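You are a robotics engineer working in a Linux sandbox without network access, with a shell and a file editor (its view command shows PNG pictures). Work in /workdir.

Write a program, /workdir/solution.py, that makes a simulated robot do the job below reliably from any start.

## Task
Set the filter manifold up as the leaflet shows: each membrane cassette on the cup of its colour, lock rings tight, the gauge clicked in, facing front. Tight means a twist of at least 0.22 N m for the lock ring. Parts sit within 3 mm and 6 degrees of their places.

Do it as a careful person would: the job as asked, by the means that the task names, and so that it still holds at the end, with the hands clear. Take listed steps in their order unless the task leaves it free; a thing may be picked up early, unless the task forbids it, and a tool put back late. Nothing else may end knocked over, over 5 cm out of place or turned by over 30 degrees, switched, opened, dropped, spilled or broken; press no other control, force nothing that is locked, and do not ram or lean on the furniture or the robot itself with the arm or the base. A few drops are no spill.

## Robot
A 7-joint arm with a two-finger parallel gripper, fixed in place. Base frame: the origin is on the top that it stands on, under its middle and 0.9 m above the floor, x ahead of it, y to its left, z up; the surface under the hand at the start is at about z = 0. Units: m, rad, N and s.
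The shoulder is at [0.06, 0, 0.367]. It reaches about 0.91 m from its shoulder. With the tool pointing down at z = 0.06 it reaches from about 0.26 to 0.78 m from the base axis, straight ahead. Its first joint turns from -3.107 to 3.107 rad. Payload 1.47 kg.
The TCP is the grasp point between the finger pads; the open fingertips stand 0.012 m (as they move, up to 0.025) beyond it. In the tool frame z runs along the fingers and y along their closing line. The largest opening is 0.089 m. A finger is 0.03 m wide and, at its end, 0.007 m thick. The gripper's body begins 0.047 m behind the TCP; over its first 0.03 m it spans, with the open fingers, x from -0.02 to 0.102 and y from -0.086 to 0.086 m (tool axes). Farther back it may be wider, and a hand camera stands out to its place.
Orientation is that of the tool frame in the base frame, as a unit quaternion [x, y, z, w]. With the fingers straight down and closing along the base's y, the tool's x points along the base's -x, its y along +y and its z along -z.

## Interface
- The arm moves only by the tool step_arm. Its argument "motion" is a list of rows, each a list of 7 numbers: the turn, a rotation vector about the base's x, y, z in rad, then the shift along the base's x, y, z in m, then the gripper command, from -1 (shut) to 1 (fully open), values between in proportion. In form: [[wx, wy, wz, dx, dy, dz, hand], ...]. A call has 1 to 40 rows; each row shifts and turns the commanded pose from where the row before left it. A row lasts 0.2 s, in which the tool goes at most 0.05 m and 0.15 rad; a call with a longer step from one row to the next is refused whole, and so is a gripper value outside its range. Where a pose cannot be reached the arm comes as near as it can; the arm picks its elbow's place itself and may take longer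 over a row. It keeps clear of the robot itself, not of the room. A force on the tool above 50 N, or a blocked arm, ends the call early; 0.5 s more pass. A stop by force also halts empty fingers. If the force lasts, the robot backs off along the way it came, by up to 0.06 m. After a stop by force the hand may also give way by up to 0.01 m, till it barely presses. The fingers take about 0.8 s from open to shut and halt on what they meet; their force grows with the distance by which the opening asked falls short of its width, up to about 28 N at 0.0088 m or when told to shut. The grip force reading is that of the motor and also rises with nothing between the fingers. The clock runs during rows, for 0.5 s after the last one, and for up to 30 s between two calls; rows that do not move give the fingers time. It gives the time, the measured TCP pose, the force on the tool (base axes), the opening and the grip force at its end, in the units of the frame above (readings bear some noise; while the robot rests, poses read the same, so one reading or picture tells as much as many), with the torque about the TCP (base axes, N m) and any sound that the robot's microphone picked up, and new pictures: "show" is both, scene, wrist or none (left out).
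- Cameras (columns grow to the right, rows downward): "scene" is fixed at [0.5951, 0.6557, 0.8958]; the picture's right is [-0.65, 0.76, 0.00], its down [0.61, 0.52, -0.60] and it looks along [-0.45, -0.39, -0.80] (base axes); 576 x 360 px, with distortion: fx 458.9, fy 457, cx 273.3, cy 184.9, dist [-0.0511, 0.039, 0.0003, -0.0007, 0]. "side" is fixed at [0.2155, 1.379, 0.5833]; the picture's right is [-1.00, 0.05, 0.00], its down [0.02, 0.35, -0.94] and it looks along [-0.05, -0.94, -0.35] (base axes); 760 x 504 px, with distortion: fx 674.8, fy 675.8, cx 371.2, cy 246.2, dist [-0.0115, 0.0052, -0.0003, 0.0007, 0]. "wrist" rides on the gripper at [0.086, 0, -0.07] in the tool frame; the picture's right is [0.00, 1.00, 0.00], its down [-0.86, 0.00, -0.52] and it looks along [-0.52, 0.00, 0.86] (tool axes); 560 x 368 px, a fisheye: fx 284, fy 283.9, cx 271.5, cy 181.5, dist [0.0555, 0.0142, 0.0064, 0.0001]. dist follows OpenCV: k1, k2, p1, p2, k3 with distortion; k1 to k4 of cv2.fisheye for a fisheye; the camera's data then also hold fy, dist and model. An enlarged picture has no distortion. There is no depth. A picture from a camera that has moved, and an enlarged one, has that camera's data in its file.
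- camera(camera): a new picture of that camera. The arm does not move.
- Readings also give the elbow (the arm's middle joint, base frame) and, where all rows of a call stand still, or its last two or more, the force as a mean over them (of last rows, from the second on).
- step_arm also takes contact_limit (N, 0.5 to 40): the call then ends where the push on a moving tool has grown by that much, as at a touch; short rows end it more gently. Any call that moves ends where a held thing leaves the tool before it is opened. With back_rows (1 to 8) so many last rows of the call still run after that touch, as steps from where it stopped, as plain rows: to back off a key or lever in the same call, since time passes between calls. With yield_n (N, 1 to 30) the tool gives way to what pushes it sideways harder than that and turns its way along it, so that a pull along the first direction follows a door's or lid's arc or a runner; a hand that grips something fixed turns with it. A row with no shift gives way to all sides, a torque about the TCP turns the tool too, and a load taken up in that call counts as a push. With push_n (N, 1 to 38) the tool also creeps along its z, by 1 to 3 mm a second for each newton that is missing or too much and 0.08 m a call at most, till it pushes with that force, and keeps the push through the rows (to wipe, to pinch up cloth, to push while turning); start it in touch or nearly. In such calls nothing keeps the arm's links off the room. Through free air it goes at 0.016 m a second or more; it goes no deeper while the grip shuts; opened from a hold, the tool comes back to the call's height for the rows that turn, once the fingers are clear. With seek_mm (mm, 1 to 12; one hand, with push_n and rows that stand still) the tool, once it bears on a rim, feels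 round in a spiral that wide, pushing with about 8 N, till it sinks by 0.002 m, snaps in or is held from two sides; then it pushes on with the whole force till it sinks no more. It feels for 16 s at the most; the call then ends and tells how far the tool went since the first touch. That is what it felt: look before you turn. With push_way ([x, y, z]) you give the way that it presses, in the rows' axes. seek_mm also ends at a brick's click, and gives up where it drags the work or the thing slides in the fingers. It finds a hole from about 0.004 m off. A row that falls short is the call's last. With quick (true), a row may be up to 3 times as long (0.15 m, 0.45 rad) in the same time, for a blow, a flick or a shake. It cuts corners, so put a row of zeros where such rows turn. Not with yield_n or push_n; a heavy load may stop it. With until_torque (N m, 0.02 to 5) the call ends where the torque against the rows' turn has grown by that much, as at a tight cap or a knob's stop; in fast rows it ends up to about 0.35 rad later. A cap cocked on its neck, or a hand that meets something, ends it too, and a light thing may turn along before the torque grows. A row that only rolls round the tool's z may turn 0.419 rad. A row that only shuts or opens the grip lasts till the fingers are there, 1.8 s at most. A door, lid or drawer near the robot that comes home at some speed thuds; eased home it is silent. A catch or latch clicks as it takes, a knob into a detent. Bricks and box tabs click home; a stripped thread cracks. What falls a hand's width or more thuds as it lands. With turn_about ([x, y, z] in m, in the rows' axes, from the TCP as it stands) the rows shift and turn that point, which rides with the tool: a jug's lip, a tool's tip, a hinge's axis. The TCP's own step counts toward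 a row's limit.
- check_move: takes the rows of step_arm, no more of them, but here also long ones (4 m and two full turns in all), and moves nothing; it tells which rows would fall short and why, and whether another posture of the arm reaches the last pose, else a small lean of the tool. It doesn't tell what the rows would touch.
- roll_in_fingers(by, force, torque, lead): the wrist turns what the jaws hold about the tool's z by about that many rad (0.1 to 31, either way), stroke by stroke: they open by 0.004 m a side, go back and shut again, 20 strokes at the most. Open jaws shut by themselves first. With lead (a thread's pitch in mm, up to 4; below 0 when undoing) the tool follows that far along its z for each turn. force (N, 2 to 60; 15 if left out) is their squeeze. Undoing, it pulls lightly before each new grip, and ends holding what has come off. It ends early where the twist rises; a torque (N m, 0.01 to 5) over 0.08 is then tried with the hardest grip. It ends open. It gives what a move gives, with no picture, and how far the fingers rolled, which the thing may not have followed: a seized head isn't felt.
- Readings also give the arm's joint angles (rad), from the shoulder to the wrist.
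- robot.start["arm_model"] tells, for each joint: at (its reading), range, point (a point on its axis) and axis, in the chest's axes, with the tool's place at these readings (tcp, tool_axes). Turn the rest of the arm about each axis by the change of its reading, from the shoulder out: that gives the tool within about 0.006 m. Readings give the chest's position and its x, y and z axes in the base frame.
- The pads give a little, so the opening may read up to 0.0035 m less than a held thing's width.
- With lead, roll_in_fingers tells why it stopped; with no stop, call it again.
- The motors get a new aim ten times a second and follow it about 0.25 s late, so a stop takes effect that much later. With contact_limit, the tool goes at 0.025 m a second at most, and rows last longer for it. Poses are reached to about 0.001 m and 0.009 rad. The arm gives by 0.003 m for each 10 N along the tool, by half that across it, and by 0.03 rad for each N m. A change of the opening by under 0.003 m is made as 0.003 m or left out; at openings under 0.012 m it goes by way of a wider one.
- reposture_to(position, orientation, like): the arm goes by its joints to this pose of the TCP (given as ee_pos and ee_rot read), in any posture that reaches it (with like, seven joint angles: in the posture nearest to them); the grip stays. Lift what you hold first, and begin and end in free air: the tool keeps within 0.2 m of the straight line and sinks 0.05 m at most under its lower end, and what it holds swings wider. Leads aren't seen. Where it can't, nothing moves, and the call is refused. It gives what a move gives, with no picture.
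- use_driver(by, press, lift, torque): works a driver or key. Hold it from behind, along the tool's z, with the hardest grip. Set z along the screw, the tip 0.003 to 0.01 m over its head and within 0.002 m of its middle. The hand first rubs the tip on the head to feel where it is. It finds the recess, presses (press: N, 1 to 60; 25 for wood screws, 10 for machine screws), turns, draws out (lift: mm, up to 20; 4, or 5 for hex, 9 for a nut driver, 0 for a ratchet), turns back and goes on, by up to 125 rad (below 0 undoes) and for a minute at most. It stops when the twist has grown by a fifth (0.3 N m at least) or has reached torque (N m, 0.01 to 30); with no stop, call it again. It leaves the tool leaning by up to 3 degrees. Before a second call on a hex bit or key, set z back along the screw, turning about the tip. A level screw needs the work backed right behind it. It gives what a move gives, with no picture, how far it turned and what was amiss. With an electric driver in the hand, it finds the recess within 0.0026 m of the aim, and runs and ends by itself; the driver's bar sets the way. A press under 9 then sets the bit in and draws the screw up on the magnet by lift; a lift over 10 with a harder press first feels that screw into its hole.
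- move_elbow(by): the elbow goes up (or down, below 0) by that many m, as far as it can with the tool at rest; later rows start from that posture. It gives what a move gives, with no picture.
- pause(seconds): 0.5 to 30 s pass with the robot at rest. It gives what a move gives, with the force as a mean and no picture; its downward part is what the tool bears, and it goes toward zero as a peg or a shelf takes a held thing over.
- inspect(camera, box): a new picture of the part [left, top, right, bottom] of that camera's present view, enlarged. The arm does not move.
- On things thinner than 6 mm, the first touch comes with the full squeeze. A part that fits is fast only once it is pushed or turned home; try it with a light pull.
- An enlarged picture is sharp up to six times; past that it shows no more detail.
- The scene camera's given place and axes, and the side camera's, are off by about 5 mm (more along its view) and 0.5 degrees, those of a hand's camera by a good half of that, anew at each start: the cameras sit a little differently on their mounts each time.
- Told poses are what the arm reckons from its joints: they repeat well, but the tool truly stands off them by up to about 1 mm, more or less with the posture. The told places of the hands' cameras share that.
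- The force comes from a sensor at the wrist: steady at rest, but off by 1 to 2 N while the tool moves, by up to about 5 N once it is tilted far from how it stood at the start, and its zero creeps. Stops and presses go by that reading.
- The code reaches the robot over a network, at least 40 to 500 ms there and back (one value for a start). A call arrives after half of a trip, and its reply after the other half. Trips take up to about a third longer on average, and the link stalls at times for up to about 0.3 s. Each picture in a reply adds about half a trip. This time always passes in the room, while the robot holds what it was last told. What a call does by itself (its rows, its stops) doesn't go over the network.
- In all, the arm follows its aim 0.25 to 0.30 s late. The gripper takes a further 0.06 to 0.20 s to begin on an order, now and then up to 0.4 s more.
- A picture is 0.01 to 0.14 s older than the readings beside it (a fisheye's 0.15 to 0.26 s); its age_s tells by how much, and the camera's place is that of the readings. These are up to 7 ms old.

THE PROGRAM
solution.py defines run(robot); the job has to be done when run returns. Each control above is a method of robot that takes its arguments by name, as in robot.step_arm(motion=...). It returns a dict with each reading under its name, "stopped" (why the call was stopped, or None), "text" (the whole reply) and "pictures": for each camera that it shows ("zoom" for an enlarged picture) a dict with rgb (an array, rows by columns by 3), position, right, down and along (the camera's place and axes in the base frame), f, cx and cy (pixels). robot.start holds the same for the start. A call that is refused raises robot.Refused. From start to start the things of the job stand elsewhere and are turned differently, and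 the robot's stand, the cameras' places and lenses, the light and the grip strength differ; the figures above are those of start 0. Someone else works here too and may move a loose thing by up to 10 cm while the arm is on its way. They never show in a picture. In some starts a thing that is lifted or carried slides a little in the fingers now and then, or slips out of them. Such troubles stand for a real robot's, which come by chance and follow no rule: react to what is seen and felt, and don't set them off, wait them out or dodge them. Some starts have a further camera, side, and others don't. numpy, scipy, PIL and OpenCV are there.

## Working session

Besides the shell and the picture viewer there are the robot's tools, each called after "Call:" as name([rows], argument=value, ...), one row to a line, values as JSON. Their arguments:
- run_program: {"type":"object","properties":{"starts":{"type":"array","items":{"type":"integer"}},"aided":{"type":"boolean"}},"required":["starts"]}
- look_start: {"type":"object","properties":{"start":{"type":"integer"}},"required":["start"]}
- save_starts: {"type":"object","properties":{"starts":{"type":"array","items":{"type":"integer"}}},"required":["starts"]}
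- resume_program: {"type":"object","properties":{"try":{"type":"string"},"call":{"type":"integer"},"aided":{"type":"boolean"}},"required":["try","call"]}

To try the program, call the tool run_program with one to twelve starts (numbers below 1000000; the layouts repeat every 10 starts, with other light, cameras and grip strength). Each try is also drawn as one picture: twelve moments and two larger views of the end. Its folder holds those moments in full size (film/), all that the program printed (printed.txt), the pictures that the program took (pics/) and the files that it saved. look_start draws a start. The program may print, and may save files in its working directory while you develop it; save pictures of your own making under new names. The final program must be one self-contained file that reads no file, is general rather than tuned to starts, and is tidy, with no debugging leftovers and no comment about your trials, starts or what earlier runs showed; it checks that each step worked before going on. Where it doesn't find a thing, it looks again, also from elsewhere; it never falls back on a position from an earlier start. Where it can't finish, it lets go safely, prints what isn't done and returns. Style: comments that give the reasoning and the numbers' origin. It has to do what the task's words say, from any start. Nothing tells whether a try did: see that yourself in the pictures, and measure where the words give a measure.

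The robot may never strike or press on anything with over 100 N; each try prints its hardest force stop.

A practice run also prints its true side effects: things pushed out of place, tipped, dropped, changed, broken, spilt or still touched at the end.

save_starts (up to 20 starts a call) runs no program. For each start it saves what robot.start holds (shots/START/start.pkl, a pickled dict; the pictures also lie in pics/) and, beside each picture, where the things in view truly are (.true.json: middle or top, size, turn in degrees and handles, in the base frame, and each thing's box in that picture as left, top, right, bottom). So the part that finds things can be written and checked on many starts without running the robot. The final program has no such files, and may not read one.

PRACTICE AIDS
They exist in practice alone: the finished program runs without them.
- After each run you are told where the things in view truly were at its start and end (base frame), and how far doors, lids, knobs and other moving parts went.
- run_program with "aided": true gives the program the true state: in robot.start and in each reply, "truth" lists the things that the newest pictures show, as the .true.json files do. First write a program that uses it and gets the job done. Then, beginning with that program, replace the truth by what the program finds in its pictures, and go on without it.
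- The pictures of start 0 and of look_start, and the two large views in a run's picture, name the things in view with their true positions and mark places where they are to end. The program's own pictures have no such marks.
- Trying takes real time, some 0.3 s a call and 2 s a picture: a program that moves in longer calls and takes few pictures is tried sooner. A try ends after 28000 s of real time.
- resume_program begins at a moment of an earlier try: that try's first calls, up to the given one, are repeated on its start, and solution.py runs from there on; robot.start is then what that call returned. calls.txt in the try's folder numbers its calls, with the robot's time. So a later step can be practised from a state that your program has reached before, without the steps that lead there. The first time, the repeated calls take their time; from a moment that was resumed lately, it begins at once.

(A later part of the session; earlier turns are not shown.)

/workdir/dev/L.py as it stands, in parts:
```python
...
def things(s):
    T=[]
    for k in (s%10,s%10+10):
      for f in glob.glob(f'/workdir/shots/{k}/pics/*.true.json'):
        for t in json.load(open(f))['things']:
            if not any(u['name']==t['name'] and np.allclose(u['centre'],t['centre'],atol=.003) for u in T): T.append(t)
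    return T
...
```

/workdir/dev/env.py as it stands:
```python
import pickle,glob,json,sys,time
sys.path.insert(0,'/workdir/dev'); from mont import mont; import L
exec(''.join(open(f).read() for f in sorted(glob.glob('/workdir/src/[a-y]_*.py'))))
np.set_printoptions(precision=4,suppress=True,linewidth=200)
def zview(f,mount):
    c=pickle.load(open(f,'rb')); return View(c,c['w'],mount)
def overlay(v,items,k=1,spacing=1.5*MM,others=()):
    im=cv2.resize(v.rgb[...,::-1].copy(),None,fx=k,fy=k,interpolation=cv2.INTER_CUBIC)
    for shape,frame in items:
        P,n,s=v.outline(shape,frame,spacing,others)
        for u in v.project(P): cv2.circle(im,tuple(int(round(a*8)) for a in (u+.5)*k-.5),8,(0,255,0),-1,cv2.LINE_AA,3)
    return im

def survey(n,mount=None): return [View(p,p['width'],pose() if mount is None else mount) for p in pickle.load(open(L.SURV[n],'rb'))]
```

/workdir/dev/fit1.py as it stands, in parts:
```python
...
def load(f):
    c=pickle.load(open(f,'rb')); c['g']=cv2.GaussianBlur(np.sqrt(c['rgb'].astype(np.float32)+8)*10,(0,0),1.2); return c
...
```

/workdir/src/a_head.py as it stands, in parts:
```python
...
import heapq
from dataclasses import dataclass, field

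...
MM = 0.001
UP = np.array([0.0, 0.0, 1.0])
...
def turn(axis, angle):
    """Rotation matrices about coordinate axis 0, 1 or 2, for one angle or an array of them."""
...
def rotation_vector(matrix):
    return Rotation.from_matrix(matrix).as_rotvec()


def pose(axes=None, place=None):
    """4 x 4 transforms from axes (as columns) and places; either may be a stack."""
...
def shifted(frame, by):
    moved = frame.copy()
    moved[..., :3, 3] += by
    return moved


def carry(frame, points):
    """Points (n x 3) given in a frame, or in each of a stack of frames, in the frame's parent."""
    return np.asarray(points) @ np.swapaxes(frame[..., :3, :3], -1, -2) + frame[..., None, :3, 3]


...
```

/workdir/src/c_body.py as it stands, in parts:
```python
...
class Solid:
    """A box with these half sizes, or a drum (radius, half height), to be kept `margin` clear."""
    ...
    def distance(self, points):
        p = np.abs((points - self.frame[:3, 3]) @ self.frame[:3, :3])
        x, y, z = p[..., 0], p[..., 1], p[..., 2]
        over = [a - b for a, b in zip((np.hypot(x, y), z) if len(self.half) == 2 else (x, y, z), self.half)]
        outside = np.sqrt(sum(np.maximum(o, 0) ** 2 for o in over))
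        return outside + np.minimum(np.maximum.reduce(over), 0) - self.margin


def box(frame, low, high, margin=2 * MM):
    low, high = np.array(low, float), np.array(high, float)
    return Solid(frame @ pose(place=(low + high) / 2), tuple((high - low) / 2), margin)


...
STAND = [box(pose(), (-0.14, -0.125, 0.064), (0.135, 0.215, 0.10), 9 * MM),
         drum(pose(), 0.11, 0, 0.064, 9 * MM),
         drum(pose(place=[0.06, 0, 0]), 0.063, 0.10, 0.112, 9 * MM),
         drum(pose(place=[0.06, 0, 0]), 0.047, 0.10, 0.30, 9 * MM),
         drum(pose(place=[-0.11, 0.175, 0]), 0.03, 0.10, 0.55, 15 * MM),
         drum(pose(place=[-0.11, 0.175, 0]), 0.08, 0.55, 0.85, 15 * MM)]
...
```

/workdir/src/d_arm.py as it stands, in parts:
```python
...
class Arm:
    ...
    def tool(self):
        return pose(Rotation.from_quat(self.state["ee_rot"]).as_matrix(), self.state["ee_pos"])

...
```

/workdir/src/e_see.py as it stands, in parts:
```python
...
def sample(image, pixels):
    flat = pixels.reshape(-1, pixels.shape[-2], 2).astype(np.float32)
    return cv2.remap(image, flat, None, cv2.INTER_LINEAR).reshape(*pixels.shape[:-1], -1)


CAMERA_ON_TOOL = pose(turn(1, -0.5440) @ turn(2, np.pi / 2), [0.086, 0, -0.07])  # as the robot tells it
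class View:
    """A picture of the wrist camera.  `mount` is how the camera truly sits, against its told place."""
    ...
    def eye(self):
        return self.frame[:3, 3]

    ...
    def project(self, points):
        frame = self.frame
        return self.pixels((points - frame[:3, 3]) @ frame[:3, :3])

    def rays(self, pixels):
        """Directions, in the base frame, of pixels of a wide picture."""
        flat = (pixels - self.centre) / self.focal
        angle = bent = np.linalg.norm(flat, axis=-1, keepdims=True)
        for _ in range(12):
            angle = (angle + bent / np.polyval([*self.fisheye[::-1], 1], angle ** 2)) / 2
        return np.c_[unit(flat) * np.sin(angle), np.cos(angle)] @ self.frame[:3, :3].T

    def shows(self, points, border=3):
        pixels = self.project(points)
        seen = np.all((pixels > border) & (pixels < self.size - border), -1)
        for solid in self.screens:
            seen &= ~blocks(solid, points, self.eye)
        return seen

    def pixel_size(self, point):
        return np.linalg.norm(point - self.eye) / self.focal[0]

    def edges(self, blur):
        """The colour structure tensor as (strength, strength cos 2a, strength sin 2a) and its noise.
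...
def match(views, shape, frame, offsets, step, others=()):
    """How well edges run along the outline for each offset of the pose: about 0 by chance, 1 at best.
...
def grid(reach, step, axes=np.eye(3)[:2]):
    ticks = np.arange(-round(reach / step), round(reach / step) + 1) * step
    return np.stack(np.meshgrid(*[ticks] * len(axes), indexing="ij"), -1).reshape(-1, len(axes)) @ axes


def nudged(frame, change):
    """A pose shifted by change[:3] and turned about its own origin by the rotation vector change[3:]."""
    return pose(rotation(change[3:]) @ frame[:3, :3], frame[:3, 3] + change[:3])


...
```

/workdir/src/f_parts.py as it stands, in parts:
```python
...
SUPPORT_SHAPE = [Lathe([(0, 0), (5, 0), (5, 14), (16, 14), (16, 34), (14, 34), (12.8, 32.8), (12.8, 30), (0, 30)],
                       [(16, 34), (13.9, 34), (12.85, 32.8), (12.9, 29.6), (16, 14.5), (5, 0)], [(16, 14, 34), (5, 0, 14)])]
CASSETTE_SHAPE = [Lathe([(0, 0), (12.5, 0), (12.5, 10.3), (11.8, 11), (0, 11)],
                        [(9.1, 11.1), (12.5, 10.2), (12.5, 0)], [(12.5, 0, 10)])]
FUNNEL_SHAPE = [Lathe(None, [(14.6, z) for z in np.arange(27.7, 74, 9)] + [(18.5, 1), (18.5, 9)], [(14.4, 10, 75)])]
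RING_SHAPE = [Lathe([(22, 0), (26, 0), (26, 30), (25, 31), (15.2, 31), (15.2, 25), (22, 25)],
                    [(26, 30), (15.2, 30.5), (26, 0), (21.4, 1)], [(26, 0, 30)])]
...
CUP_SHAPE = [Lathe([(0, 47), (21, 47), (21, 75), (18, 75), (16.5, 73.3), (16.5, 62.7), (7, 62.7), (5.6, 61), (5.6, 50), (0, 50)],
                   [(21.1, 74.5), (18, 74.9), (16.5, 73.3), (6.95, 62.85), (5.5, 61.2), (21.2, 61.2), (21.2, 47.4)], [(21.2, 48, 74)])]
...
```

View /workdir/dev/v.png

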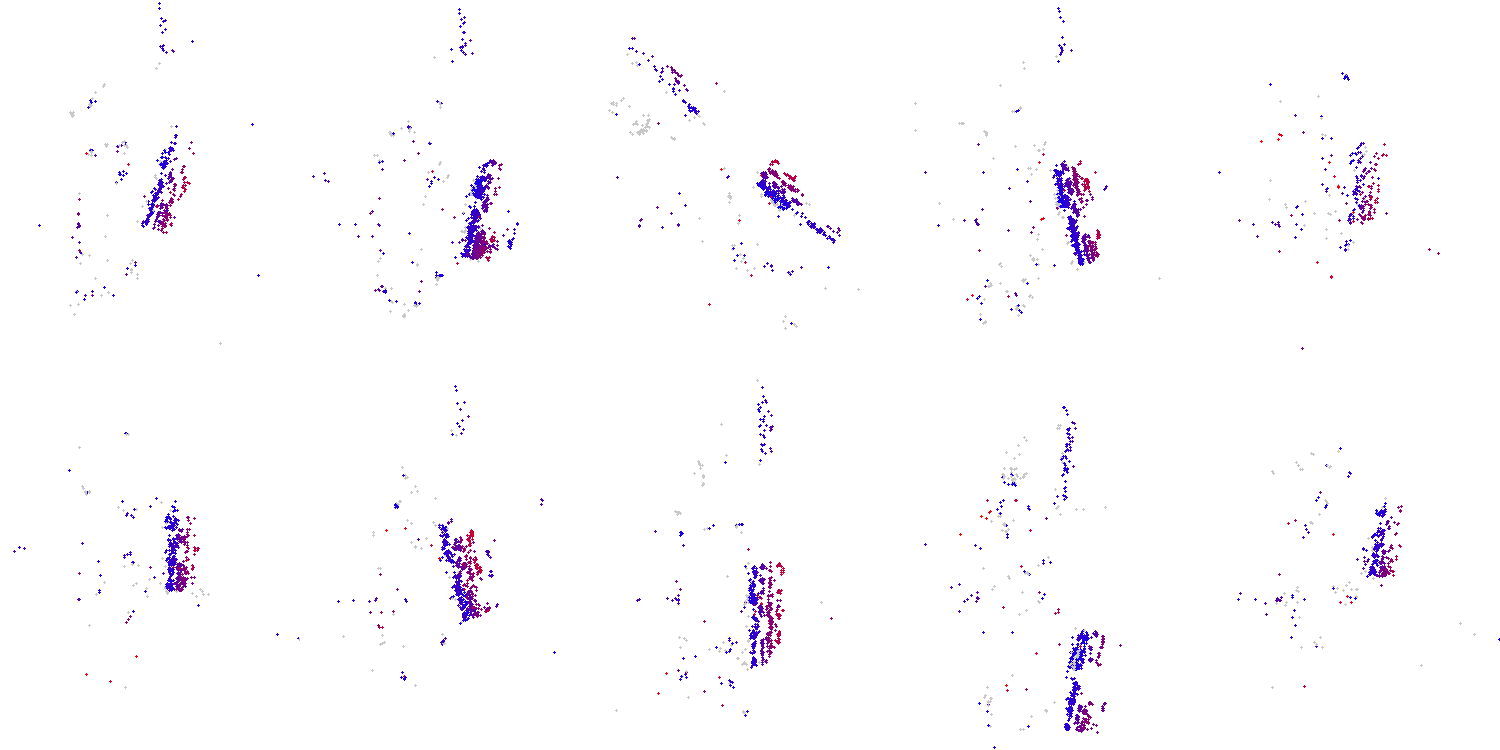

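```bash
cd /workdir && cat > src/h_survey.py <<'E'


# ---------------------------------------------------------------------------------------------
# Finding things in wide pictures.
# ---------------------------------------------------------------------------------------------
def triangulate(views):
    """Points in space for the printed or patterned spots that two pictures share."""
    sift, spots, points = cv2.SIFT_create(contrastThreshold=0.012), [], [np.zeros((0, 3))]
    for view in views:
        keys, marks = sift.detectAndCompute(cv2.cvtColor(view.rgb, cv2.COLOR_RGB2GRAY), None)
        if len(keys) > 2:
            spots.append((view.eye, view.rays(np.array([key.pt for key in keys])), marks))
    for (eye_a, rays_a, marks_a), (eye_b, rays_b, marks_b) in combinations(spots, 2):
        pairs = np.array([(m.queryIdx, m.trainIdx) for m, n in cv2.BFMatcher().knnMatch(marks_a, marks_b, k=2)
                          if m.distance < 0.85 * n.distance], int).reshape(-1, 2)
        a, b = rays_a[pairs[:, 0]], rays_b[pairs[:, 1]]
        normal, base = np.cross(a, b), eye_b - eye_a
        sine = np.linalg.norm(normal, axis=1) + 1e-9
        depth = np.sum(np.cross(base, b) * normal, 1) / sine ** 2
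        meet = (sine > 0.2) & (np.abs(normal @ base) / sine < 5 * MM) & (depth > 0.08) & (depth < 0.8)
        points.append((eye_a + depth[:, None] * a)[meet])
    return np.concatenate(points)


def find_leaflets(views):
    """Solids for the leaflets: sheets of 420 x 300 mm that stand on the bench and lean back by 28 degrees."""
    lean, solids = np.radians(28), []
    points = triangulate(views)
    points = points[(points[:, 2] > 0.03) & (points[:, 2] < 0.28)]
    yaws = np.radians(np.arange(0, 360, 1.5))
    while len(points) > 20:
        # Every point votes for the line on which the sheet would stand, for each way of facing.
        feet = np.c_[-np.sin(yaws), np.cos(yaws), np.full(len(yaws), -np.tan(lean))] @ points.T
        lines = np.arange(0.15, 1.0, 0.004)
        votes = np.array([np.convolve(np.histogram(row, lines)[0], [1, 2, 3, 2, 1], "same") for row in feet])
        facing, line = np.unravel_index(votes.argmax(), votes.shape)
        frame = pose(turn(2, yaws[facing])) @ pose(turn(0, -lean), [0, lines[line] + 0.002, 0])
        x, y, z = carry(np.linalg.inv(frame), points).T
        along = np.sort(x[np.abs(y) < 0.012])
        if len(along) < 20:
            break
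        ends = np.searchsorted(along, along + 0.42)
        first = np.argmax(ends - np.arange(len(along)))
        sheet = (x >= along[first]) & (x <= along[ends[first] - 1]) & (np.abs(y) < 0.012)
        low, high = np.percentile(x[sheet], [1, 99])
        unseen = np.clip(0.42 - (high - low), 0.015, 0.06)
        if sheet.sum() >= 20 and np.std(z[sheet]) > 0.025 and np.sum(z[sheet] > 0.12) >= 5:
            solids.append(box(frame, (low - unseen, 0, 0), (high + unseen, 0.1, 0.3), 10 * MM))
        points = points[(np.abs(y) > 0.05) | (x < low - 0.1) | (x > high + 0.1)]
    return solids


def busy_spots(views, solids, step=0.05):
    """The middles of the squares of bench, within the arm's reach, where pictures show any edges."""
    fine = grid(step / 2, step / 8) + [0, 0, 0.012]
    spots = grid(0.95, step) + [0.06, 0, 0]
    spots = spots[(np.linalg.norm(spots - [0.06, 0, 0], axis=1) < 0.93) & (spots[:, 0] > -0.25)]
    spots = spots[np.min([solid.distance(spots) for solid in solids], 0) > -0.03]
    busy, seen = np.zeros(len(spots)), np.zeros(len(spots))
    for view in views:
        points = (spots[:, None] + fine).reshape(-1, 3)
        shown = view.shows(points).reshape(len(spots), -1)
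        grain = np.linalg.norm(sample(view.grain(2.0), view.project(points).reshape(len(spots), -1, 2)), axis=-1)
        busy += (grain * shown).max(1) * shown.mean(1)
        seen += shown.mean(1)
    return spots[busy > 0.45 * np.maximum(seen, 0.3)]


def climb(views, shape, frame, steps, axes=np.eye(3)[:2], others=()):
    """The best match near a pose, from (reach, step) searches in turn; returns (score, pose)."""
    for reach, step in steps:
        offsets = grid(reach, step, axes)
        scores = match(views, shape, frame, offsets, step, others)
        frame = shifted(frame, offsets[scores.argmax()])
    return scores.max(), frame


def scan(views, shape, rests, spots, most):
    """The best places for a shape at these spots and in these resting poses, as (score, pose)."""
    found = []
    for spot in spots:
        near = sorted((view for view in views if view.shows(spot[None] + 0.04 * UP, 12)[0]),
                      key=lambda view: view.pixel_size(spot))[:3]
        found += [climb(near, shape, shifted(rest, spot), [(0.028, 0.004)]) for rest in rests]
    found = [climb(views, shape, frame, [(0.006, 0.002)]) for _, frame in strongest(found, 3 * most, 0.01)]
    return strongest(found, most, 0.022)


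def strongest(found, most, apart):
    kept = []
    for score, frame in sorted(found, key=lambda item: -item[0]):
        if len(kept) < most and all(np.linalg.norm((frame - other)[:3] @ [0, 0, 0.015, 1]) > apart for _, other in kept):
            kept.append((score, frame))
    return kept
E
sed -i 's/^from dataclasses import dataclass, field/from dataclasses import dataclass\nfrom itertools import combinations/; /maximum_filter/d' src/a_head.py
cat > dev/t.py <<'E'
exec(open('/workdir/dev/env.py').read())
S=dict(cup=(CUP_SHAPE,0),cassette=(CASSETTE_SHAPE,0),support=(SUPPORT_SHAPE,.006),ring=(RING_SHAPE,0),funnel=(FUNNEL_SHAPE,0))
for n in map(int,sys.argv[1:]):
    V=survey(n); t=time.time(); Lf=find_leaflets(V); T=L.things(n)
    l=[t for t in T if t['name']=='filter manifold leaflet']
    for s in Lf:
        if l:
            F=pose(turn(2,np.radians(l[0]['yaw'])),[*l[0]['centre'][:2],0]); c=carry(np.linalg.inv(F)@s.frame,[[-s.half[0],-.05,-.15],[s.half[0],-.05,-.15]]); print(n,'leaflet',c[:,:2].round(3).tolist(),end=' ')
    for v in V: v.screens=v.screens+[Solid(s.frame@pose(place=[0,-.045,0]),(s.half[0],.005,.15)) for s in Lf]
    sp=busy_spots(V,Lf+[STAND[1]]); print(len(sp),round(time.time()-t,1))
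    m=[t for t in T if t['name']=='filter manifold'][0]; M=pose(turn(2,np.radians(m['yaw'])),[*m['centre'][:2],0])
    for k,(shape,z) in S.items():
        t=time.time(); R=scan(V,shape,[pose(place=[0,0,z])],sp,6)
        tr=np.array([t['centre'][:2] for t in T if t['name'].endswith(k)]) if k!='cup' else carry(M,[[-.08,0,0],[.01,0,0],[.1,0,0]])[:,:2]
        d=[np.linalg.norm(tr-f[:2,3],axis=1).min()*1000 for s,f in R]
        print('  ',k,' '.join('%.2f'%s+('(%.0f)'%e if e<15 else 'x') for (s,f),e in zip(R,d)),round(time.time()-t,1))
E
(python3 dev/t.py 0 1 2 3 4 > /tmp/a.txt & python3 dev/t.py 5 6 7 8 9 > /tmp/b.txt; wait; cat /tmp/a.txt /tmp/b.txt)
```

```text
0 leaflet [[-0.223, -0.09], [0.244, -0.09]] 0 leaflet [[-0.718, -0.324], [-0.405, -0.222]] 502 7.2
   cup 0.76(1) 0.71(2) 0.70(2) 0.50x 0.44x 0.43x 9.6
   cassette 0.84(1) 0.82(1) 0.67(1) 0.52x 0.45x 0.42x 6.2
   support 0.77(0) 0.76(1) 0.64x 0.62(1) 0.59x 0.57x 6.9
   ring 0.88(2) 0.85(1) 0.83(2) 0.78x 0.45x 0.44x 6.6
   funnel 0.47(0) 0.45(1) 0.44x 0.43(1) 0.36x 0.36x 9.4
1 leaflet [[-0.223, -0.093], [0.23, -0.093]] 1 leaflet [[-0.835, -0.321], [-0.52, -0.263]] 515 4.8
   cup 0.59(8) 0.55x 0.52(1) 0.50x 0.50x 0.48(6) 8.5
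   cassette 0.71(2) 0.71(3) 0.60(2) 0.55x 0.51x 0.48x 6.3
   support 0.64(4) 0.63(4) 0.53(5) 0.52x 0.51x 0.49x 6.4
   ring 0.75x 0.68(4) 0.68(4) 0.64(4) 0.53x 0.42x 6.2
   funnel 0.46(3) 0.40x 0.37(5) 0.34x 0.34(4) 0.31x 10.1
2 leaflet [[-0.236, -0.092], [0.215, -0.1]] 2 leaflet [[-0.982, 0.026], [-0.534, -0.029]] 491 4.4
   cup 0.58(2) 0.56(1) 0.55(5) 0.36x 0.35x 0.34x 8.4
   cassette 0.73(0) 0.71x 0.61(1) 0.59(2) 0.57x 0.51x 6.5
   support 0.63x 0.63(4) 0.57x 0.55(7) 0.54x 0.54(7) 7.0
   ring 0.84(7) 0.83(6) 0.81(8) 0.59x 0.52x 0.47x 7.6
   funnel 0.43(0) 0.42(1) 0.38x 0.32(1) 0.30x 0.30x 8.4
3 leaflet [[-0.23, -0.095], [0.217, -0.087]] 490 6.1
   cup 0.62x 0.48x 0.45(1) 0.44(1) 0.43(1) 0.39x 7.8
   cassette 0.65x 0.64(3) 0.61(1) 0.58(4) 0.52x 0.50x 5.6
   support 0.64(1) 0.57(1) 0.49x 0.45x 0.40(4) 0.40x 6.8
   ring 0.63x 0.58(1) 0.57(2) 0.57(4) 0.50x 0.42x 7.1
   funnel 0.40x 0.39(1) 0.37x 0.36(2) 0.36(1) 0.34x 8.4
4 leaflet [[-0.18, -0.108], [0.269, -0.108]] 492 4.9
   cup 0.71x 0.68x 0.59x 0.59x 0.53x 0.51(5) 8.6
   cassette 0.48(3) 0.42(4) 0.37(1) 0.36x 0.35x 0.33x 5.8
   support 0.73(2) 0.72(1) 0.71(1) 0.59x 0.57x 0.49x 6.7
   ring 0.75x 0.70(3) 0.67(4) 0.66(3) 0.42x 0.38x 6.1
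   funnel 0.39x 0.36x 0.35(9) 0.30x 0.27x 0.27x 8.0
5 leaflet [[-0.149, -0.101], [0.26, -0.09]] 470 5.7
   cup 0.67x 0.65x 0.52x 0.50(0) 0.49(0) 0.47x 8.9
   cassette 0.68x 0.51(2) 0.50(4) 0.41x 0.36x 0.35x 5.5
   support 0.58(6) 0.51(6) 0.48(7) 0.45x 0.39x 0.37x 6.3
   ring 0.67x 0.65(4) 0.59(4) 0.58(6) 0.37x 0.36x 5.8
   funnel 0.38(4) 0.35(7) 0.34(3) 0.32x 0.29x 0.27x 7.6
6 leaflet [[-0.227, -0.106], [0.237, -0.098]] 470 4.1
   cup 0.58(1) 0.56(3) 0.54(0) 0.50x 0.50x 0.47x 8.0
   cassette 0.67(2) 0.55x 0.54(4) 0.54x 0.52(2) 0.46x 5.3
   support 0.69(9) 0.62(7) 0.55(4) 0.54x 0.53x 0.53x 6.9
   ring 0.86x 0.72x 0.68(3) 0.67x 0.63(5) 0.63(3) 5.8
   funnel 0.35x 0.33(6) 0.32x 0.32(6) 0.31x 0.31(5) 7.2
7 leaflet [[-0.226, -0.093], [0.22, -0.093]] 7 leaflet [[-0.995, -0.057], [-0.585, -0.057]] 7 leaflet [[-0.142, -0.189], [0.33, -0.189]] 434 4.9
   cup 0.69(2) 0.66(3) 0.64(2) 0.46x 0.45x 0.43x 7.2
   cassette 0.84(3) 0.75(1) 0.71(4) 0.57x 0.55x 0.53x 5.9
   support 0.80(2) 0.75(1) 0.65(3) 0.62x 0.59x 0.56x 6.0
   ring 0.88(2) 0.81(1) 0.78(1) 0.73x 0.48x 0.45x 6.1
   funnel 0.53x 0.48(2) 0.46x 0.40x 0.40(1) 0.37x 7.5
8 leaflet [[-0.215, -0.084], [0.228, -0.084]] 8 leaflet [[-1.083, -0.357], [-0.644, -0.275]] 505 4.1
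   cup 0.52x 0.45(3) 0.39x 0.37(7) 0.35(2) 0.31x 8.2
   cassette 0.69(4) 0.59x 0.48(4) 0.43(6) 0.36x 0.36x 5.9
   support 0.56x 0.50(5) 0.48(6) 0.45x 0.43(5) 0.42x 8.0
   ring 0.60(8) 0.60(9) 0.56x 0.45x 0.40x 0.38x 7.2
   funnel 0.39x 0.34x 0.31(3) 0.31(3) 0.29x 0.28x 9.7
524 4.2
   cup 0.66x 0.55(4) 0.53(4) 0.51(3) 0.49x 0.49x 8.8
   cassette 0.63(5) 0.59(3) 0.59(4) 0.43x 0.42x 0.40x 7.6
   support 0.69(2) 0.68(2) 0.66(3) 0.58x 0.52x 0.49x 7.7
   ring 0.75(2) 0.74(2) 0.72x 0.68(4) 0.48x 0.42x 6.9
   funnel 0.45(5) 0.44(4) 0.43(5) 0.41x 0.37x 0.34x 9.9
```

```bash
cd /workdir && python3 - <<'E'
p='src/h_survey.py'; s=open(p).read()
a=s.index('def triangulate'); b=s.index('def find_leaflets')
s=s[:a]+'''def shared_spots(views):
    """Printed or patterned spots that two pictures share: for both, the camera's told pose and its ray."""
    sift, spots, shared = cv2.SIFT_create(contrastThreshold=0.012), [], []
    for view in views:
        keys, marks = sift.detectAndCompute(cv2.cvtColor(view.rgb, cv2.COLOR_RGB2GRAY), None)
        if len(keys) > 2:
            rays = view.rays(np.array([key.pt for key in keys]) - 0.25)  # SIFT reads a quarter pixel high
            free = view.shows(view.eye + 0.2 * rays @ view.frame[:3, :3].T)
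            spots.append((view.told, rays[free], marks[free]))
    for (told_a, rays_a, marks_a), (told_b, rays_b, marks_b) in combinations(spots, 2):
        for best, second in cv2.BFMatcher().knnMatch(marks_a, marks_b, k=2):
            if best.distance < 0.85 * second.distance:
                shared.append((told_a, rays_a[best.queryIdx], told_b, rays_b[best.trainIdx]))
    return [np.array(column) for column in zip(*shared)]


def triangulate(shared, mount):
    """Where each pair of rays comes closest, and by what angle they miss (NaN if they can't be a pair)."""
    first, second = shared[0] @ mount, shared[2] @ mount
    a, b = (np.einsum("nij,nj->ni", frames[:, :3, :3], rays) for frames, rays in ((first, shared[1]), (second, shared[3])))
    normal, base = np.cross(a, b), second[:, :3, 3] - first[:, :3, 3]
    sine = np.linalg.norm(normal, axis=1) + 1e-9
    depth = np.sum(np.cross(base, b) * normal, 1) / sine ** 2
    miss = np.sum(normal * base, 1) / sine / np.maximum(depth, 0.01)
    return first[:, :3, 3] + depth[:, None] * a, np.where((sine > 0.2) & (depth > 0.1) & (depth < 0.8), miss, np.nan)


def mount_from(change):
    """A camera mount from six numbers, in units of its stated error (2.5 mm and 0.3 degrees)."""
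    return nudged(pose(), change * np.repeat([2.5 * MM, 0.005], 3))


def rough_mount(shared):
    """The camera mount at which the rays of shared spots meet best.  A pixel is 0.0035 rad."""
    change = np.zeros(6)
    for gate in (0.04, 0.015, 0.007):
        likely = np.abs(triangulate(shared, mount_from(change))[1]) < gate
        pairs = [column[likely] for column in shared]
        change = least_squares(lambda x: np.r_[np.nan_to_num(triangulate(pairs, mount_from(x))[1]) / 0.007, x],
                               change, loss="soft_l1", f_scale=gate / 0.02).x
    return mount_from(change)


'''+s[b:]
s=s.replace('''def find_leaflets(views):''','def find_leaflets(shared, mount):').replace('''    points = triangulate(views)
    points = points[(points[:, 2] > 0.03) & (points[:, 2] < 0.28)]''','''    points, misses = triangulate(shared, mount)
    points = points[(np.abs(misses) < 0.007) & (points[:, 2] > 0.03) & (points[:, 2] < 0.28)]''')
open(p,'w').write(s)
p='src/e_see.py'; s=open(p).read()
s=s.replace("Directions, in the base frame, of pixels","Directions, in the camera's axes, of pixels").replace("np.cos(angle)] @ self.frame[:3, :3].T","np.cos(angle)]")
open(p,'w').write(s)
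s=open('dev/t.py').read()
s=s.replace("V=survey(n); t=time.time(); Lf=find_leaflets(V);","mount=pose(); V=survey(n,mount); t=time.time(); sh=shared_spots(V); mount[:]=rough_mount(sh); print(n,len(sh[0]),(abs(triangulate(sh,mount)[1])<.005).sum(),(mount[:3,3]*1000).round(1),(rotation_vector(mount[:3,:3])*1000).round(1)); Lf=find_leaflets(sh,mount);")
open('dev/t.py','w').write(s)
E
(python3 dev/t.py 0 1 2 3 4 > /tmp/a.txt & python3 dev/t.py 5 6 7 8 9 > /tmp/b.txt; wait; cat /tmp/a.txt /tmp/b.txt)
```

```text
0 5350 551 [-0.2 -0.3 -0.1] [-2.   2.5  3.3]
0 leaflet [[-0.223, -0.094], [0.244, -0.094]] 510 7.2
   cup 0.79(1) 0.73(0) 0.71(1) 0.49x 0.46x 0.45x 10.5
   cassette 0.86(1) 0.85(1) 0.71(1) 0.51x 0.46x 0.43x 5.6
   support 0.78(0) 0.74(1) 0.66x 0.64x 0.64(1) 0.59x 6.7
   ring 0.90(2) 0.87(1) 0.83(2) 0.80x 0.45x 0.45x 7.0
   funnel 0.48(0) 0.46(1) 0.45(1) 0.45x 0.38x 0.37x 9.8
1 6459 1428 [1.9 1.2 0.4] [-6.5  0.1  1.2]
1 leaflet [[-0.224, -0.093], [0.23, -0.093]] 504 5.0
   cup 0.74(2) 0.72(2) 0.72(3) 0.65x 0.57x 0.51x 7.5
   cassette 0.90(2) 0.86(1) 0.75(2) 0.60x 0.53x 0.43x 5.2
   support 0.79(1) 0.78(2) 0.70x 0.66(1) 0.66x 0.62x 7.1
   ring 0.89(2) 0.88(2) 0.87(1) 0.74x 0.52x 0.43x 6.7
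   funnel 0.48(3) 0.46(2) 0.45(2) 0.40x 0.39x 0.37x 9.5
2 5236 940 [-1.2  0.7  1.2] [-0.7 -1.2 -1.5]
2 leaflet [[-0.231, -0.092], [0.217, -0.1]] 2 leaflet [[-0.983, 0.026], [-0.535, -0.029]] 491 4.5
   cup 0.64(2) 0.63(1) 0.55(5) 0.33x 0.31x 0.28x 8.6
   cassette 0.77(0) 0.72x 0.66(1) 0.64(2) 0.62x 0.54x 5.8
   support 0.63(4) 0.61x 0.56x 0.53(8) 0.53x 0.52x 6.9
   ring 0.85(5) 0.83(7) 0.83(7) 0.63x 0.54x 0.46x 6.3
   funnel 0.43(1) 0.43(0) 0.40x 0.32(3) 0.30x 0.30x 9.4
3 8797 1395 [0.9 1.5 0.5] [ 0.6 -4.1  0.9]
3 leaflet [[-0.228, -0.094], [0.218, -0.087]] 482 5.5
   cup 0.66x 0.51(1) 0.50(1) 0.50(3) 0.49x 0.42x 7.7
   cassette 0.70(3) 0.69(1) 0.68x 0.60(3) 0.45x 0.44x 5.4
   support 0.69(1) 0.64(1) 0.46x 0.45(2) 0.45x 0.45x 6.2
   ring 0.63(1) 0.62(2) 0.59(2) 0.58x 0.52x 0.42x 6.6
   funnel 0.42x 0.42(1) 0.39(2) 0.38x 0.38(2) 0.36x 8.7
4 5237 528 [2.3 6.8 0.8] [-2.7 -3.5  3.5]
4 leaflet [[-0.223, -0.1], [0.244, -0.1]] 476 5.9
   cup 0.69x 0.67x 0.61(0) 0.60(2) 0.55(1) 0.53x 9.8
   cassette 0.62x 0.60(7) 0.58(10) 0.57(10) 0.41x 0.40x 6.8
   support 0.81x 0.80x 0.77x 0.45x 0.44x 0.43x 7.8
   ring 0.75x 0.71(3) 0.66(3) 0.63(4) 0.46x 0.39x 7.1
   funnel 0.42(6) 0.41x 0.40x 0.40(2) 0.38(3) 0.35x 10.1
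5 6225 788 [1.  0.9 0.4] [-8.5  2.7  1.1]
5 leaflet [[-0.175, -0.094], [0.256, -0.094]] 456 7.2
   cup 0.72(2) 0.72(3) 0.69x 0.67(2) 0.64x 0.51x 10.1
   cassette 0.70(2) 0.67(3) 0.45x 0.40(6) 0.40x 0.40x 5.5
   support 0.67(3) 0.66(2) 0.63x 0.63(3) 0.62x 0.61x 6.0
   ring 0.85(3) 0.82(2) 0.81(4) 0.68x 0.56x 0.40x 6.4
   funnel 0.40(4) 0.39(3) 0.38(3) 0.37x 0.36x 0.32x 8.7
6 7028 1018 [-1.8  3.   0.7] [-1.7 -6.6  2.8]
6 leaflet [[-0.223, -0.096], [0.225, -0.1]] 455 6.5
   cup 0.58(2) 0.55(3) 0.50x 0.50x 0.49(4) 0.48x 7.1
   cassette 0.81(3) 0.71(2) 0.61(4) 0.55x 0.54x 0.41x 4.7
   support 0.79x 0.78x 0.77x 0.73(4) 0.66x 0.64(5) 5.9
   ring 0.81(1) 0.80x 0.80(1) 0.79x 0.75(3) 0.47x 5.8
   funnel 0.52x 0.42(1) 0.42x 0.39(4) 0.39x 0.36(1) 7.7
7 7531 1099 [-0.2 -1.2 -0.5] [-3.3 -5.4  0.4]
7 leaflet [[-0.227, -0.093], [0.221, -0.093]] 7 leaflet [[-0.954, -0.057], [-0.589, -0.057]] 470 5.3
   cup 0.76(1) 0.71(3) 0.69(1) 0.46x 0.46x 0.40x 8.8
   cassette 0.89(1) 0.81(1) 0.79(1) 0.62x 0.54x 0.52x 5.1
   support 0.83(2) 0.81(2) 0.68(3) 0.59x 0.56x 0.54x 6.1
   ring 0.89(1) 0.86(1) 0.85(1) 0.73x 0.50x 0.46x 6.4
   funnel 0.49(2) 0.47x 0.44(1) 0.39(2) 0.39x 0.31x 7.3
8 5286 1174 [ 4.2 -3.4 -0.8] [-1.7  3.1 -1.3]
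8 leaflet [[-0.225, -0.092], [0.226, -0.092]] 550 4.1
   cup 0.60x 0.58(1) 0.58(1) 0.52(2) 0.39x 0.38x 9.8
   cassette 0.74(2) 0.73(1) 0.69x 0.60(1) 0.59x 0.52x 6.4
   support 0.75(3) 0.73(1) 0.72(4) 0.49x 0.47x 0.46x 7.7
   ring 0.78(6) 0.76(5) 0.53x 0.47x 0.44x 0.43x 7.6
   funnel 0.44(1) 0.44(2) 0.38x 0.36x 0.35(1) 0.30x 9.9
9 4288 525 [1.9 1.3 0.5] [-5.7  0.1  5.5]
522 5.6
   cup 0.72(1) 0.71(2) 0.69(1) 0.65x 0.59x 0.59x 11.9
   cassette 0.75(2) 0.73(2) 0.68(2) 0.48x 0.43x 0.42x 7.2
   support 0.76x 0.75x 0.71(2) 0.68x 0.67(2) 0.66(2) 9.2
   ring 0.90(1) 0.87(3) 0.87(2) 0.72x 0.47x 0.38x 8.6
   funnel 0.50(4) 0.49(3) 0.48(5) 0.44x 0.42x 0.38x 12.6
```

```bash
cd /workdir && cat > dev/t2.py <<'E'
exec(open('/workdir/dev/env.py').read())
ims=[]
for n in (0,2,4,5,8,9):
    V=survey(n); g=grid(.9,.005)+[.06,0,.01]; k=int(len(g)**.5); busy=np.zeros(len(g)); seen=busy.copy()
    for v in V:
        sh=v.shows(g); t,noise=v.edges(1.4)
        e=sample(t,v.project(g).reshape(k,k,2))[...,0].ravel(); w=sh/np.linalg.norm(g-v.eye,axis=1)**2
        busy+=w*np.minimum(np.sqrt(e)/.08,1); seen+=w
    m=(busy/np.maximum(seen,1e-9)).reshape(k,k); m=cv2.GaussianBlur(m,(0,0),1.5)
    im=np.dstack([m,m,np.where(m>.35,1,m)]); im[seen.reshape(k,k)==0]=(.3,0,0)
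    ims.append(cv2.resize((im[120:]*255).astype(np.uint8)[::-1,::-1],None,fx=1.7,fy=1.7))
cv2.imwrite('dev/v.png',np.vstack([np.hstack(ims[:3]),np.hstack(ims[3:])]))
E
python3 dev/t2.py
```

```text
(no output)
```

View /workdir/dev/v.png

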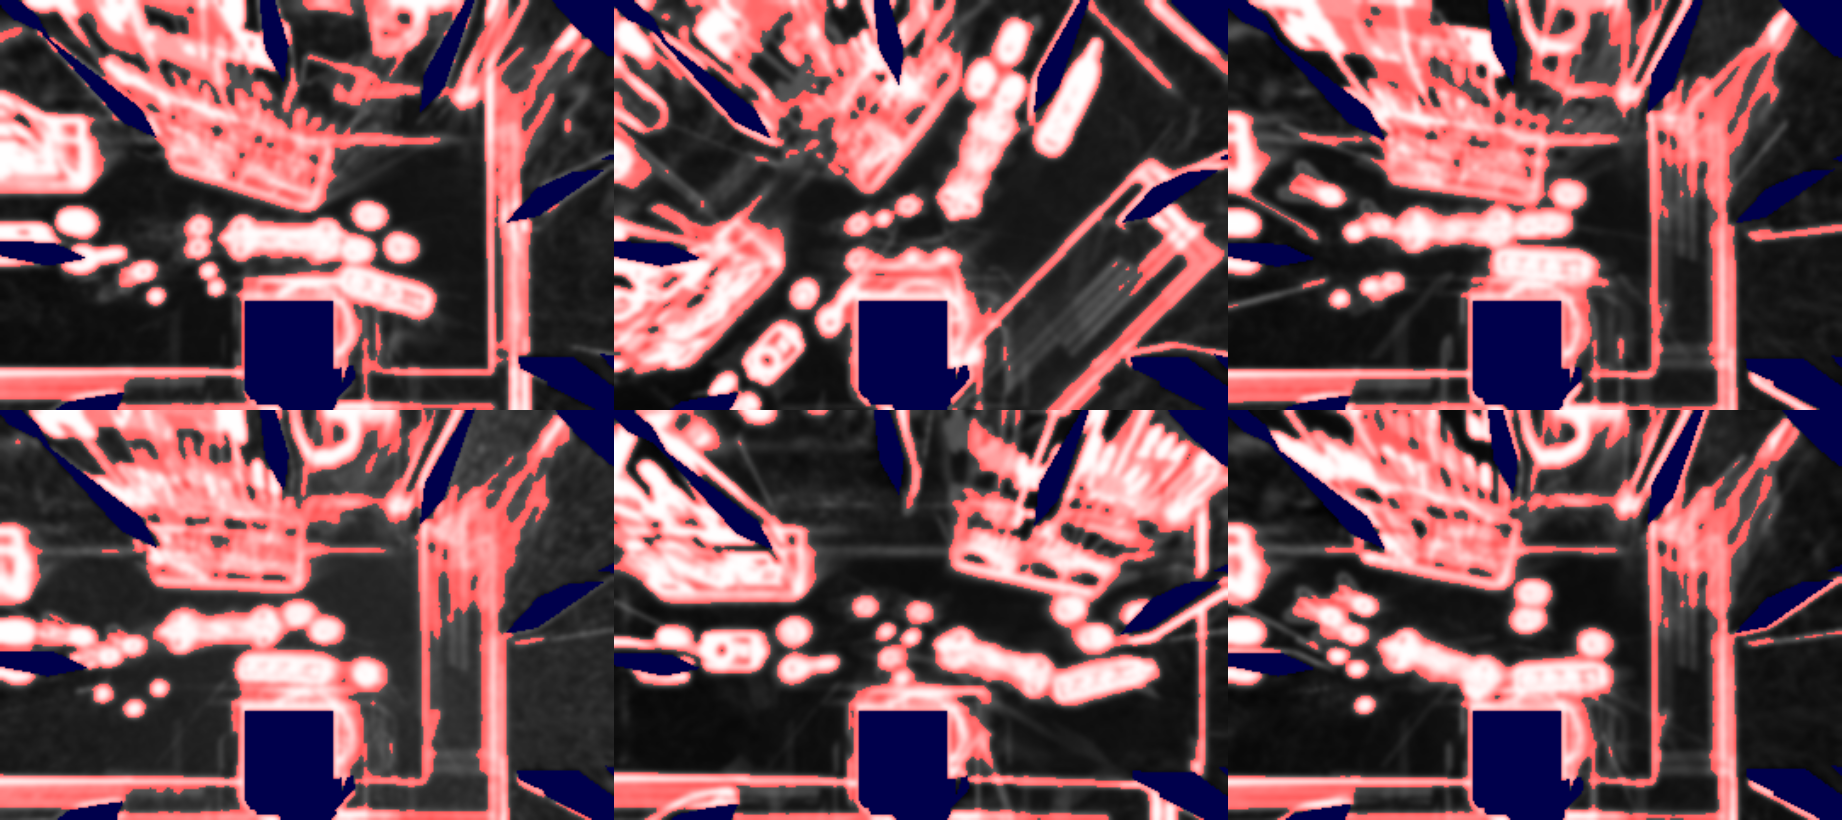

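```bash
cd /workdir
cat > dev/t2.py <<'E'
exec(open('/workdir/dev/env.py').read())
lens=pickle.load(open(L.SURV[0],'rb'))[0]
def vf(tool,w):
    r,d,a,p=(tool@CAMERA_ON_TOOL)[:3].T; return View(dict(lens,right=r,down=d,along=a,position=p),w,pose())
def sp(b,r,spin): b=np.radians(b); return pose(turn(2,b+spin)@turn(1,np.pi),[.06+r*np.cos(b),r*np.sin(b),.31])
g=grid(.9,.02)+[.06,0,.02]; r=np.hypot(g[:,0]-.06,g[:,1]); g=g[(r<.88)&(g[:,0]>-.05)&(STAND[0].distance(g*[1,1,0]+[0,0,.08])>.005)]
for w in (.0888,.0):
  for st in (36,30,22.5):
    T=[sp(b,.33,np.pi) for b in (-80,-40,0,40,80)]+[sp(b,.36,.2) for b in np.arange(-90,91,st)]
    c=sum(vf(t,w).shows(g,12).astype(int) for t in T); print(w,st,len(T),[(c==k).mean().round(3) for k in range(4)])
ims=[]
for n,i in((3,2),(3,8),(9,6),(2,8)):
    v=survey(n)[i]; m=[t for t in L.things(n) if t['name']=='filter manifold'][0]; M=pose(turn(2,np.radians(m['yaw'])),[*m['centre'][:2],0])@pose(place=[.01,0,0])
    im=cv2.resize(v.rgb[...,::-1].copy(),None,fx=3,fy=3,interpolation=cv2.INTER_CUBIC)
    for s in [box(M,(-.175,-.016,0),(.155,.016,.044)),box(M,(-.145,-.048,0),(-.115,.048,.018)),box(M,(.125,-.048,0),(.155,.048,.018))]:
        C=np.array([[a,b,c] for a in(-1,1) for b in(-1,1) for c in(-1,1)])
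        for a in C:
            for b in C:
                if abs(a-b).sum()==2: cv2.polylines(im,[((v.project(carry(s.frame,np.linspace(a,b,12)*s.half))+.5)*3).astype(np.int32)],False,(0,255,0),1)
    c=(v.project(M[:3,3])*3).astype(int); x=np.clip(c[0]-450,0,1680-900); y=np.clip(c[1]-300,0,1104-600); ims.append(im[y:y+600,x:x+900])
cv2.imwrite('dev/v.png',np.vstack([np.hstack(ims[:2]),np.hstack(ims[2:])]))
E
python3 dev/t2.py
```

```text
0.0888 36 11 [np.float64(0.051), np.float64(0.125), np.float64(0.126), np.float64(0.233)]
0.0888 30 12 [np.float64(0.0), np.float64(0.043), np.float64(0.259), np.float64(0.228)]
0.0888 22.5 14 [np.float64(0.0), np.float64(0.016), np.float64(0.139), np.float64(0.2)]
0.0 36 11 [np.float64(0.036), np.float64(0.119), np.float64(0.196), np.float64(0.211)]
0.0 30 12 [np.float64(0.011), np.float64(0.115), np.float64(0.193), np.float64(0.201)]
0.0 22.5 14 [np.float64(0.001), np.float64(0.063), np.float64(0.175), np.float64(0.179)]
```

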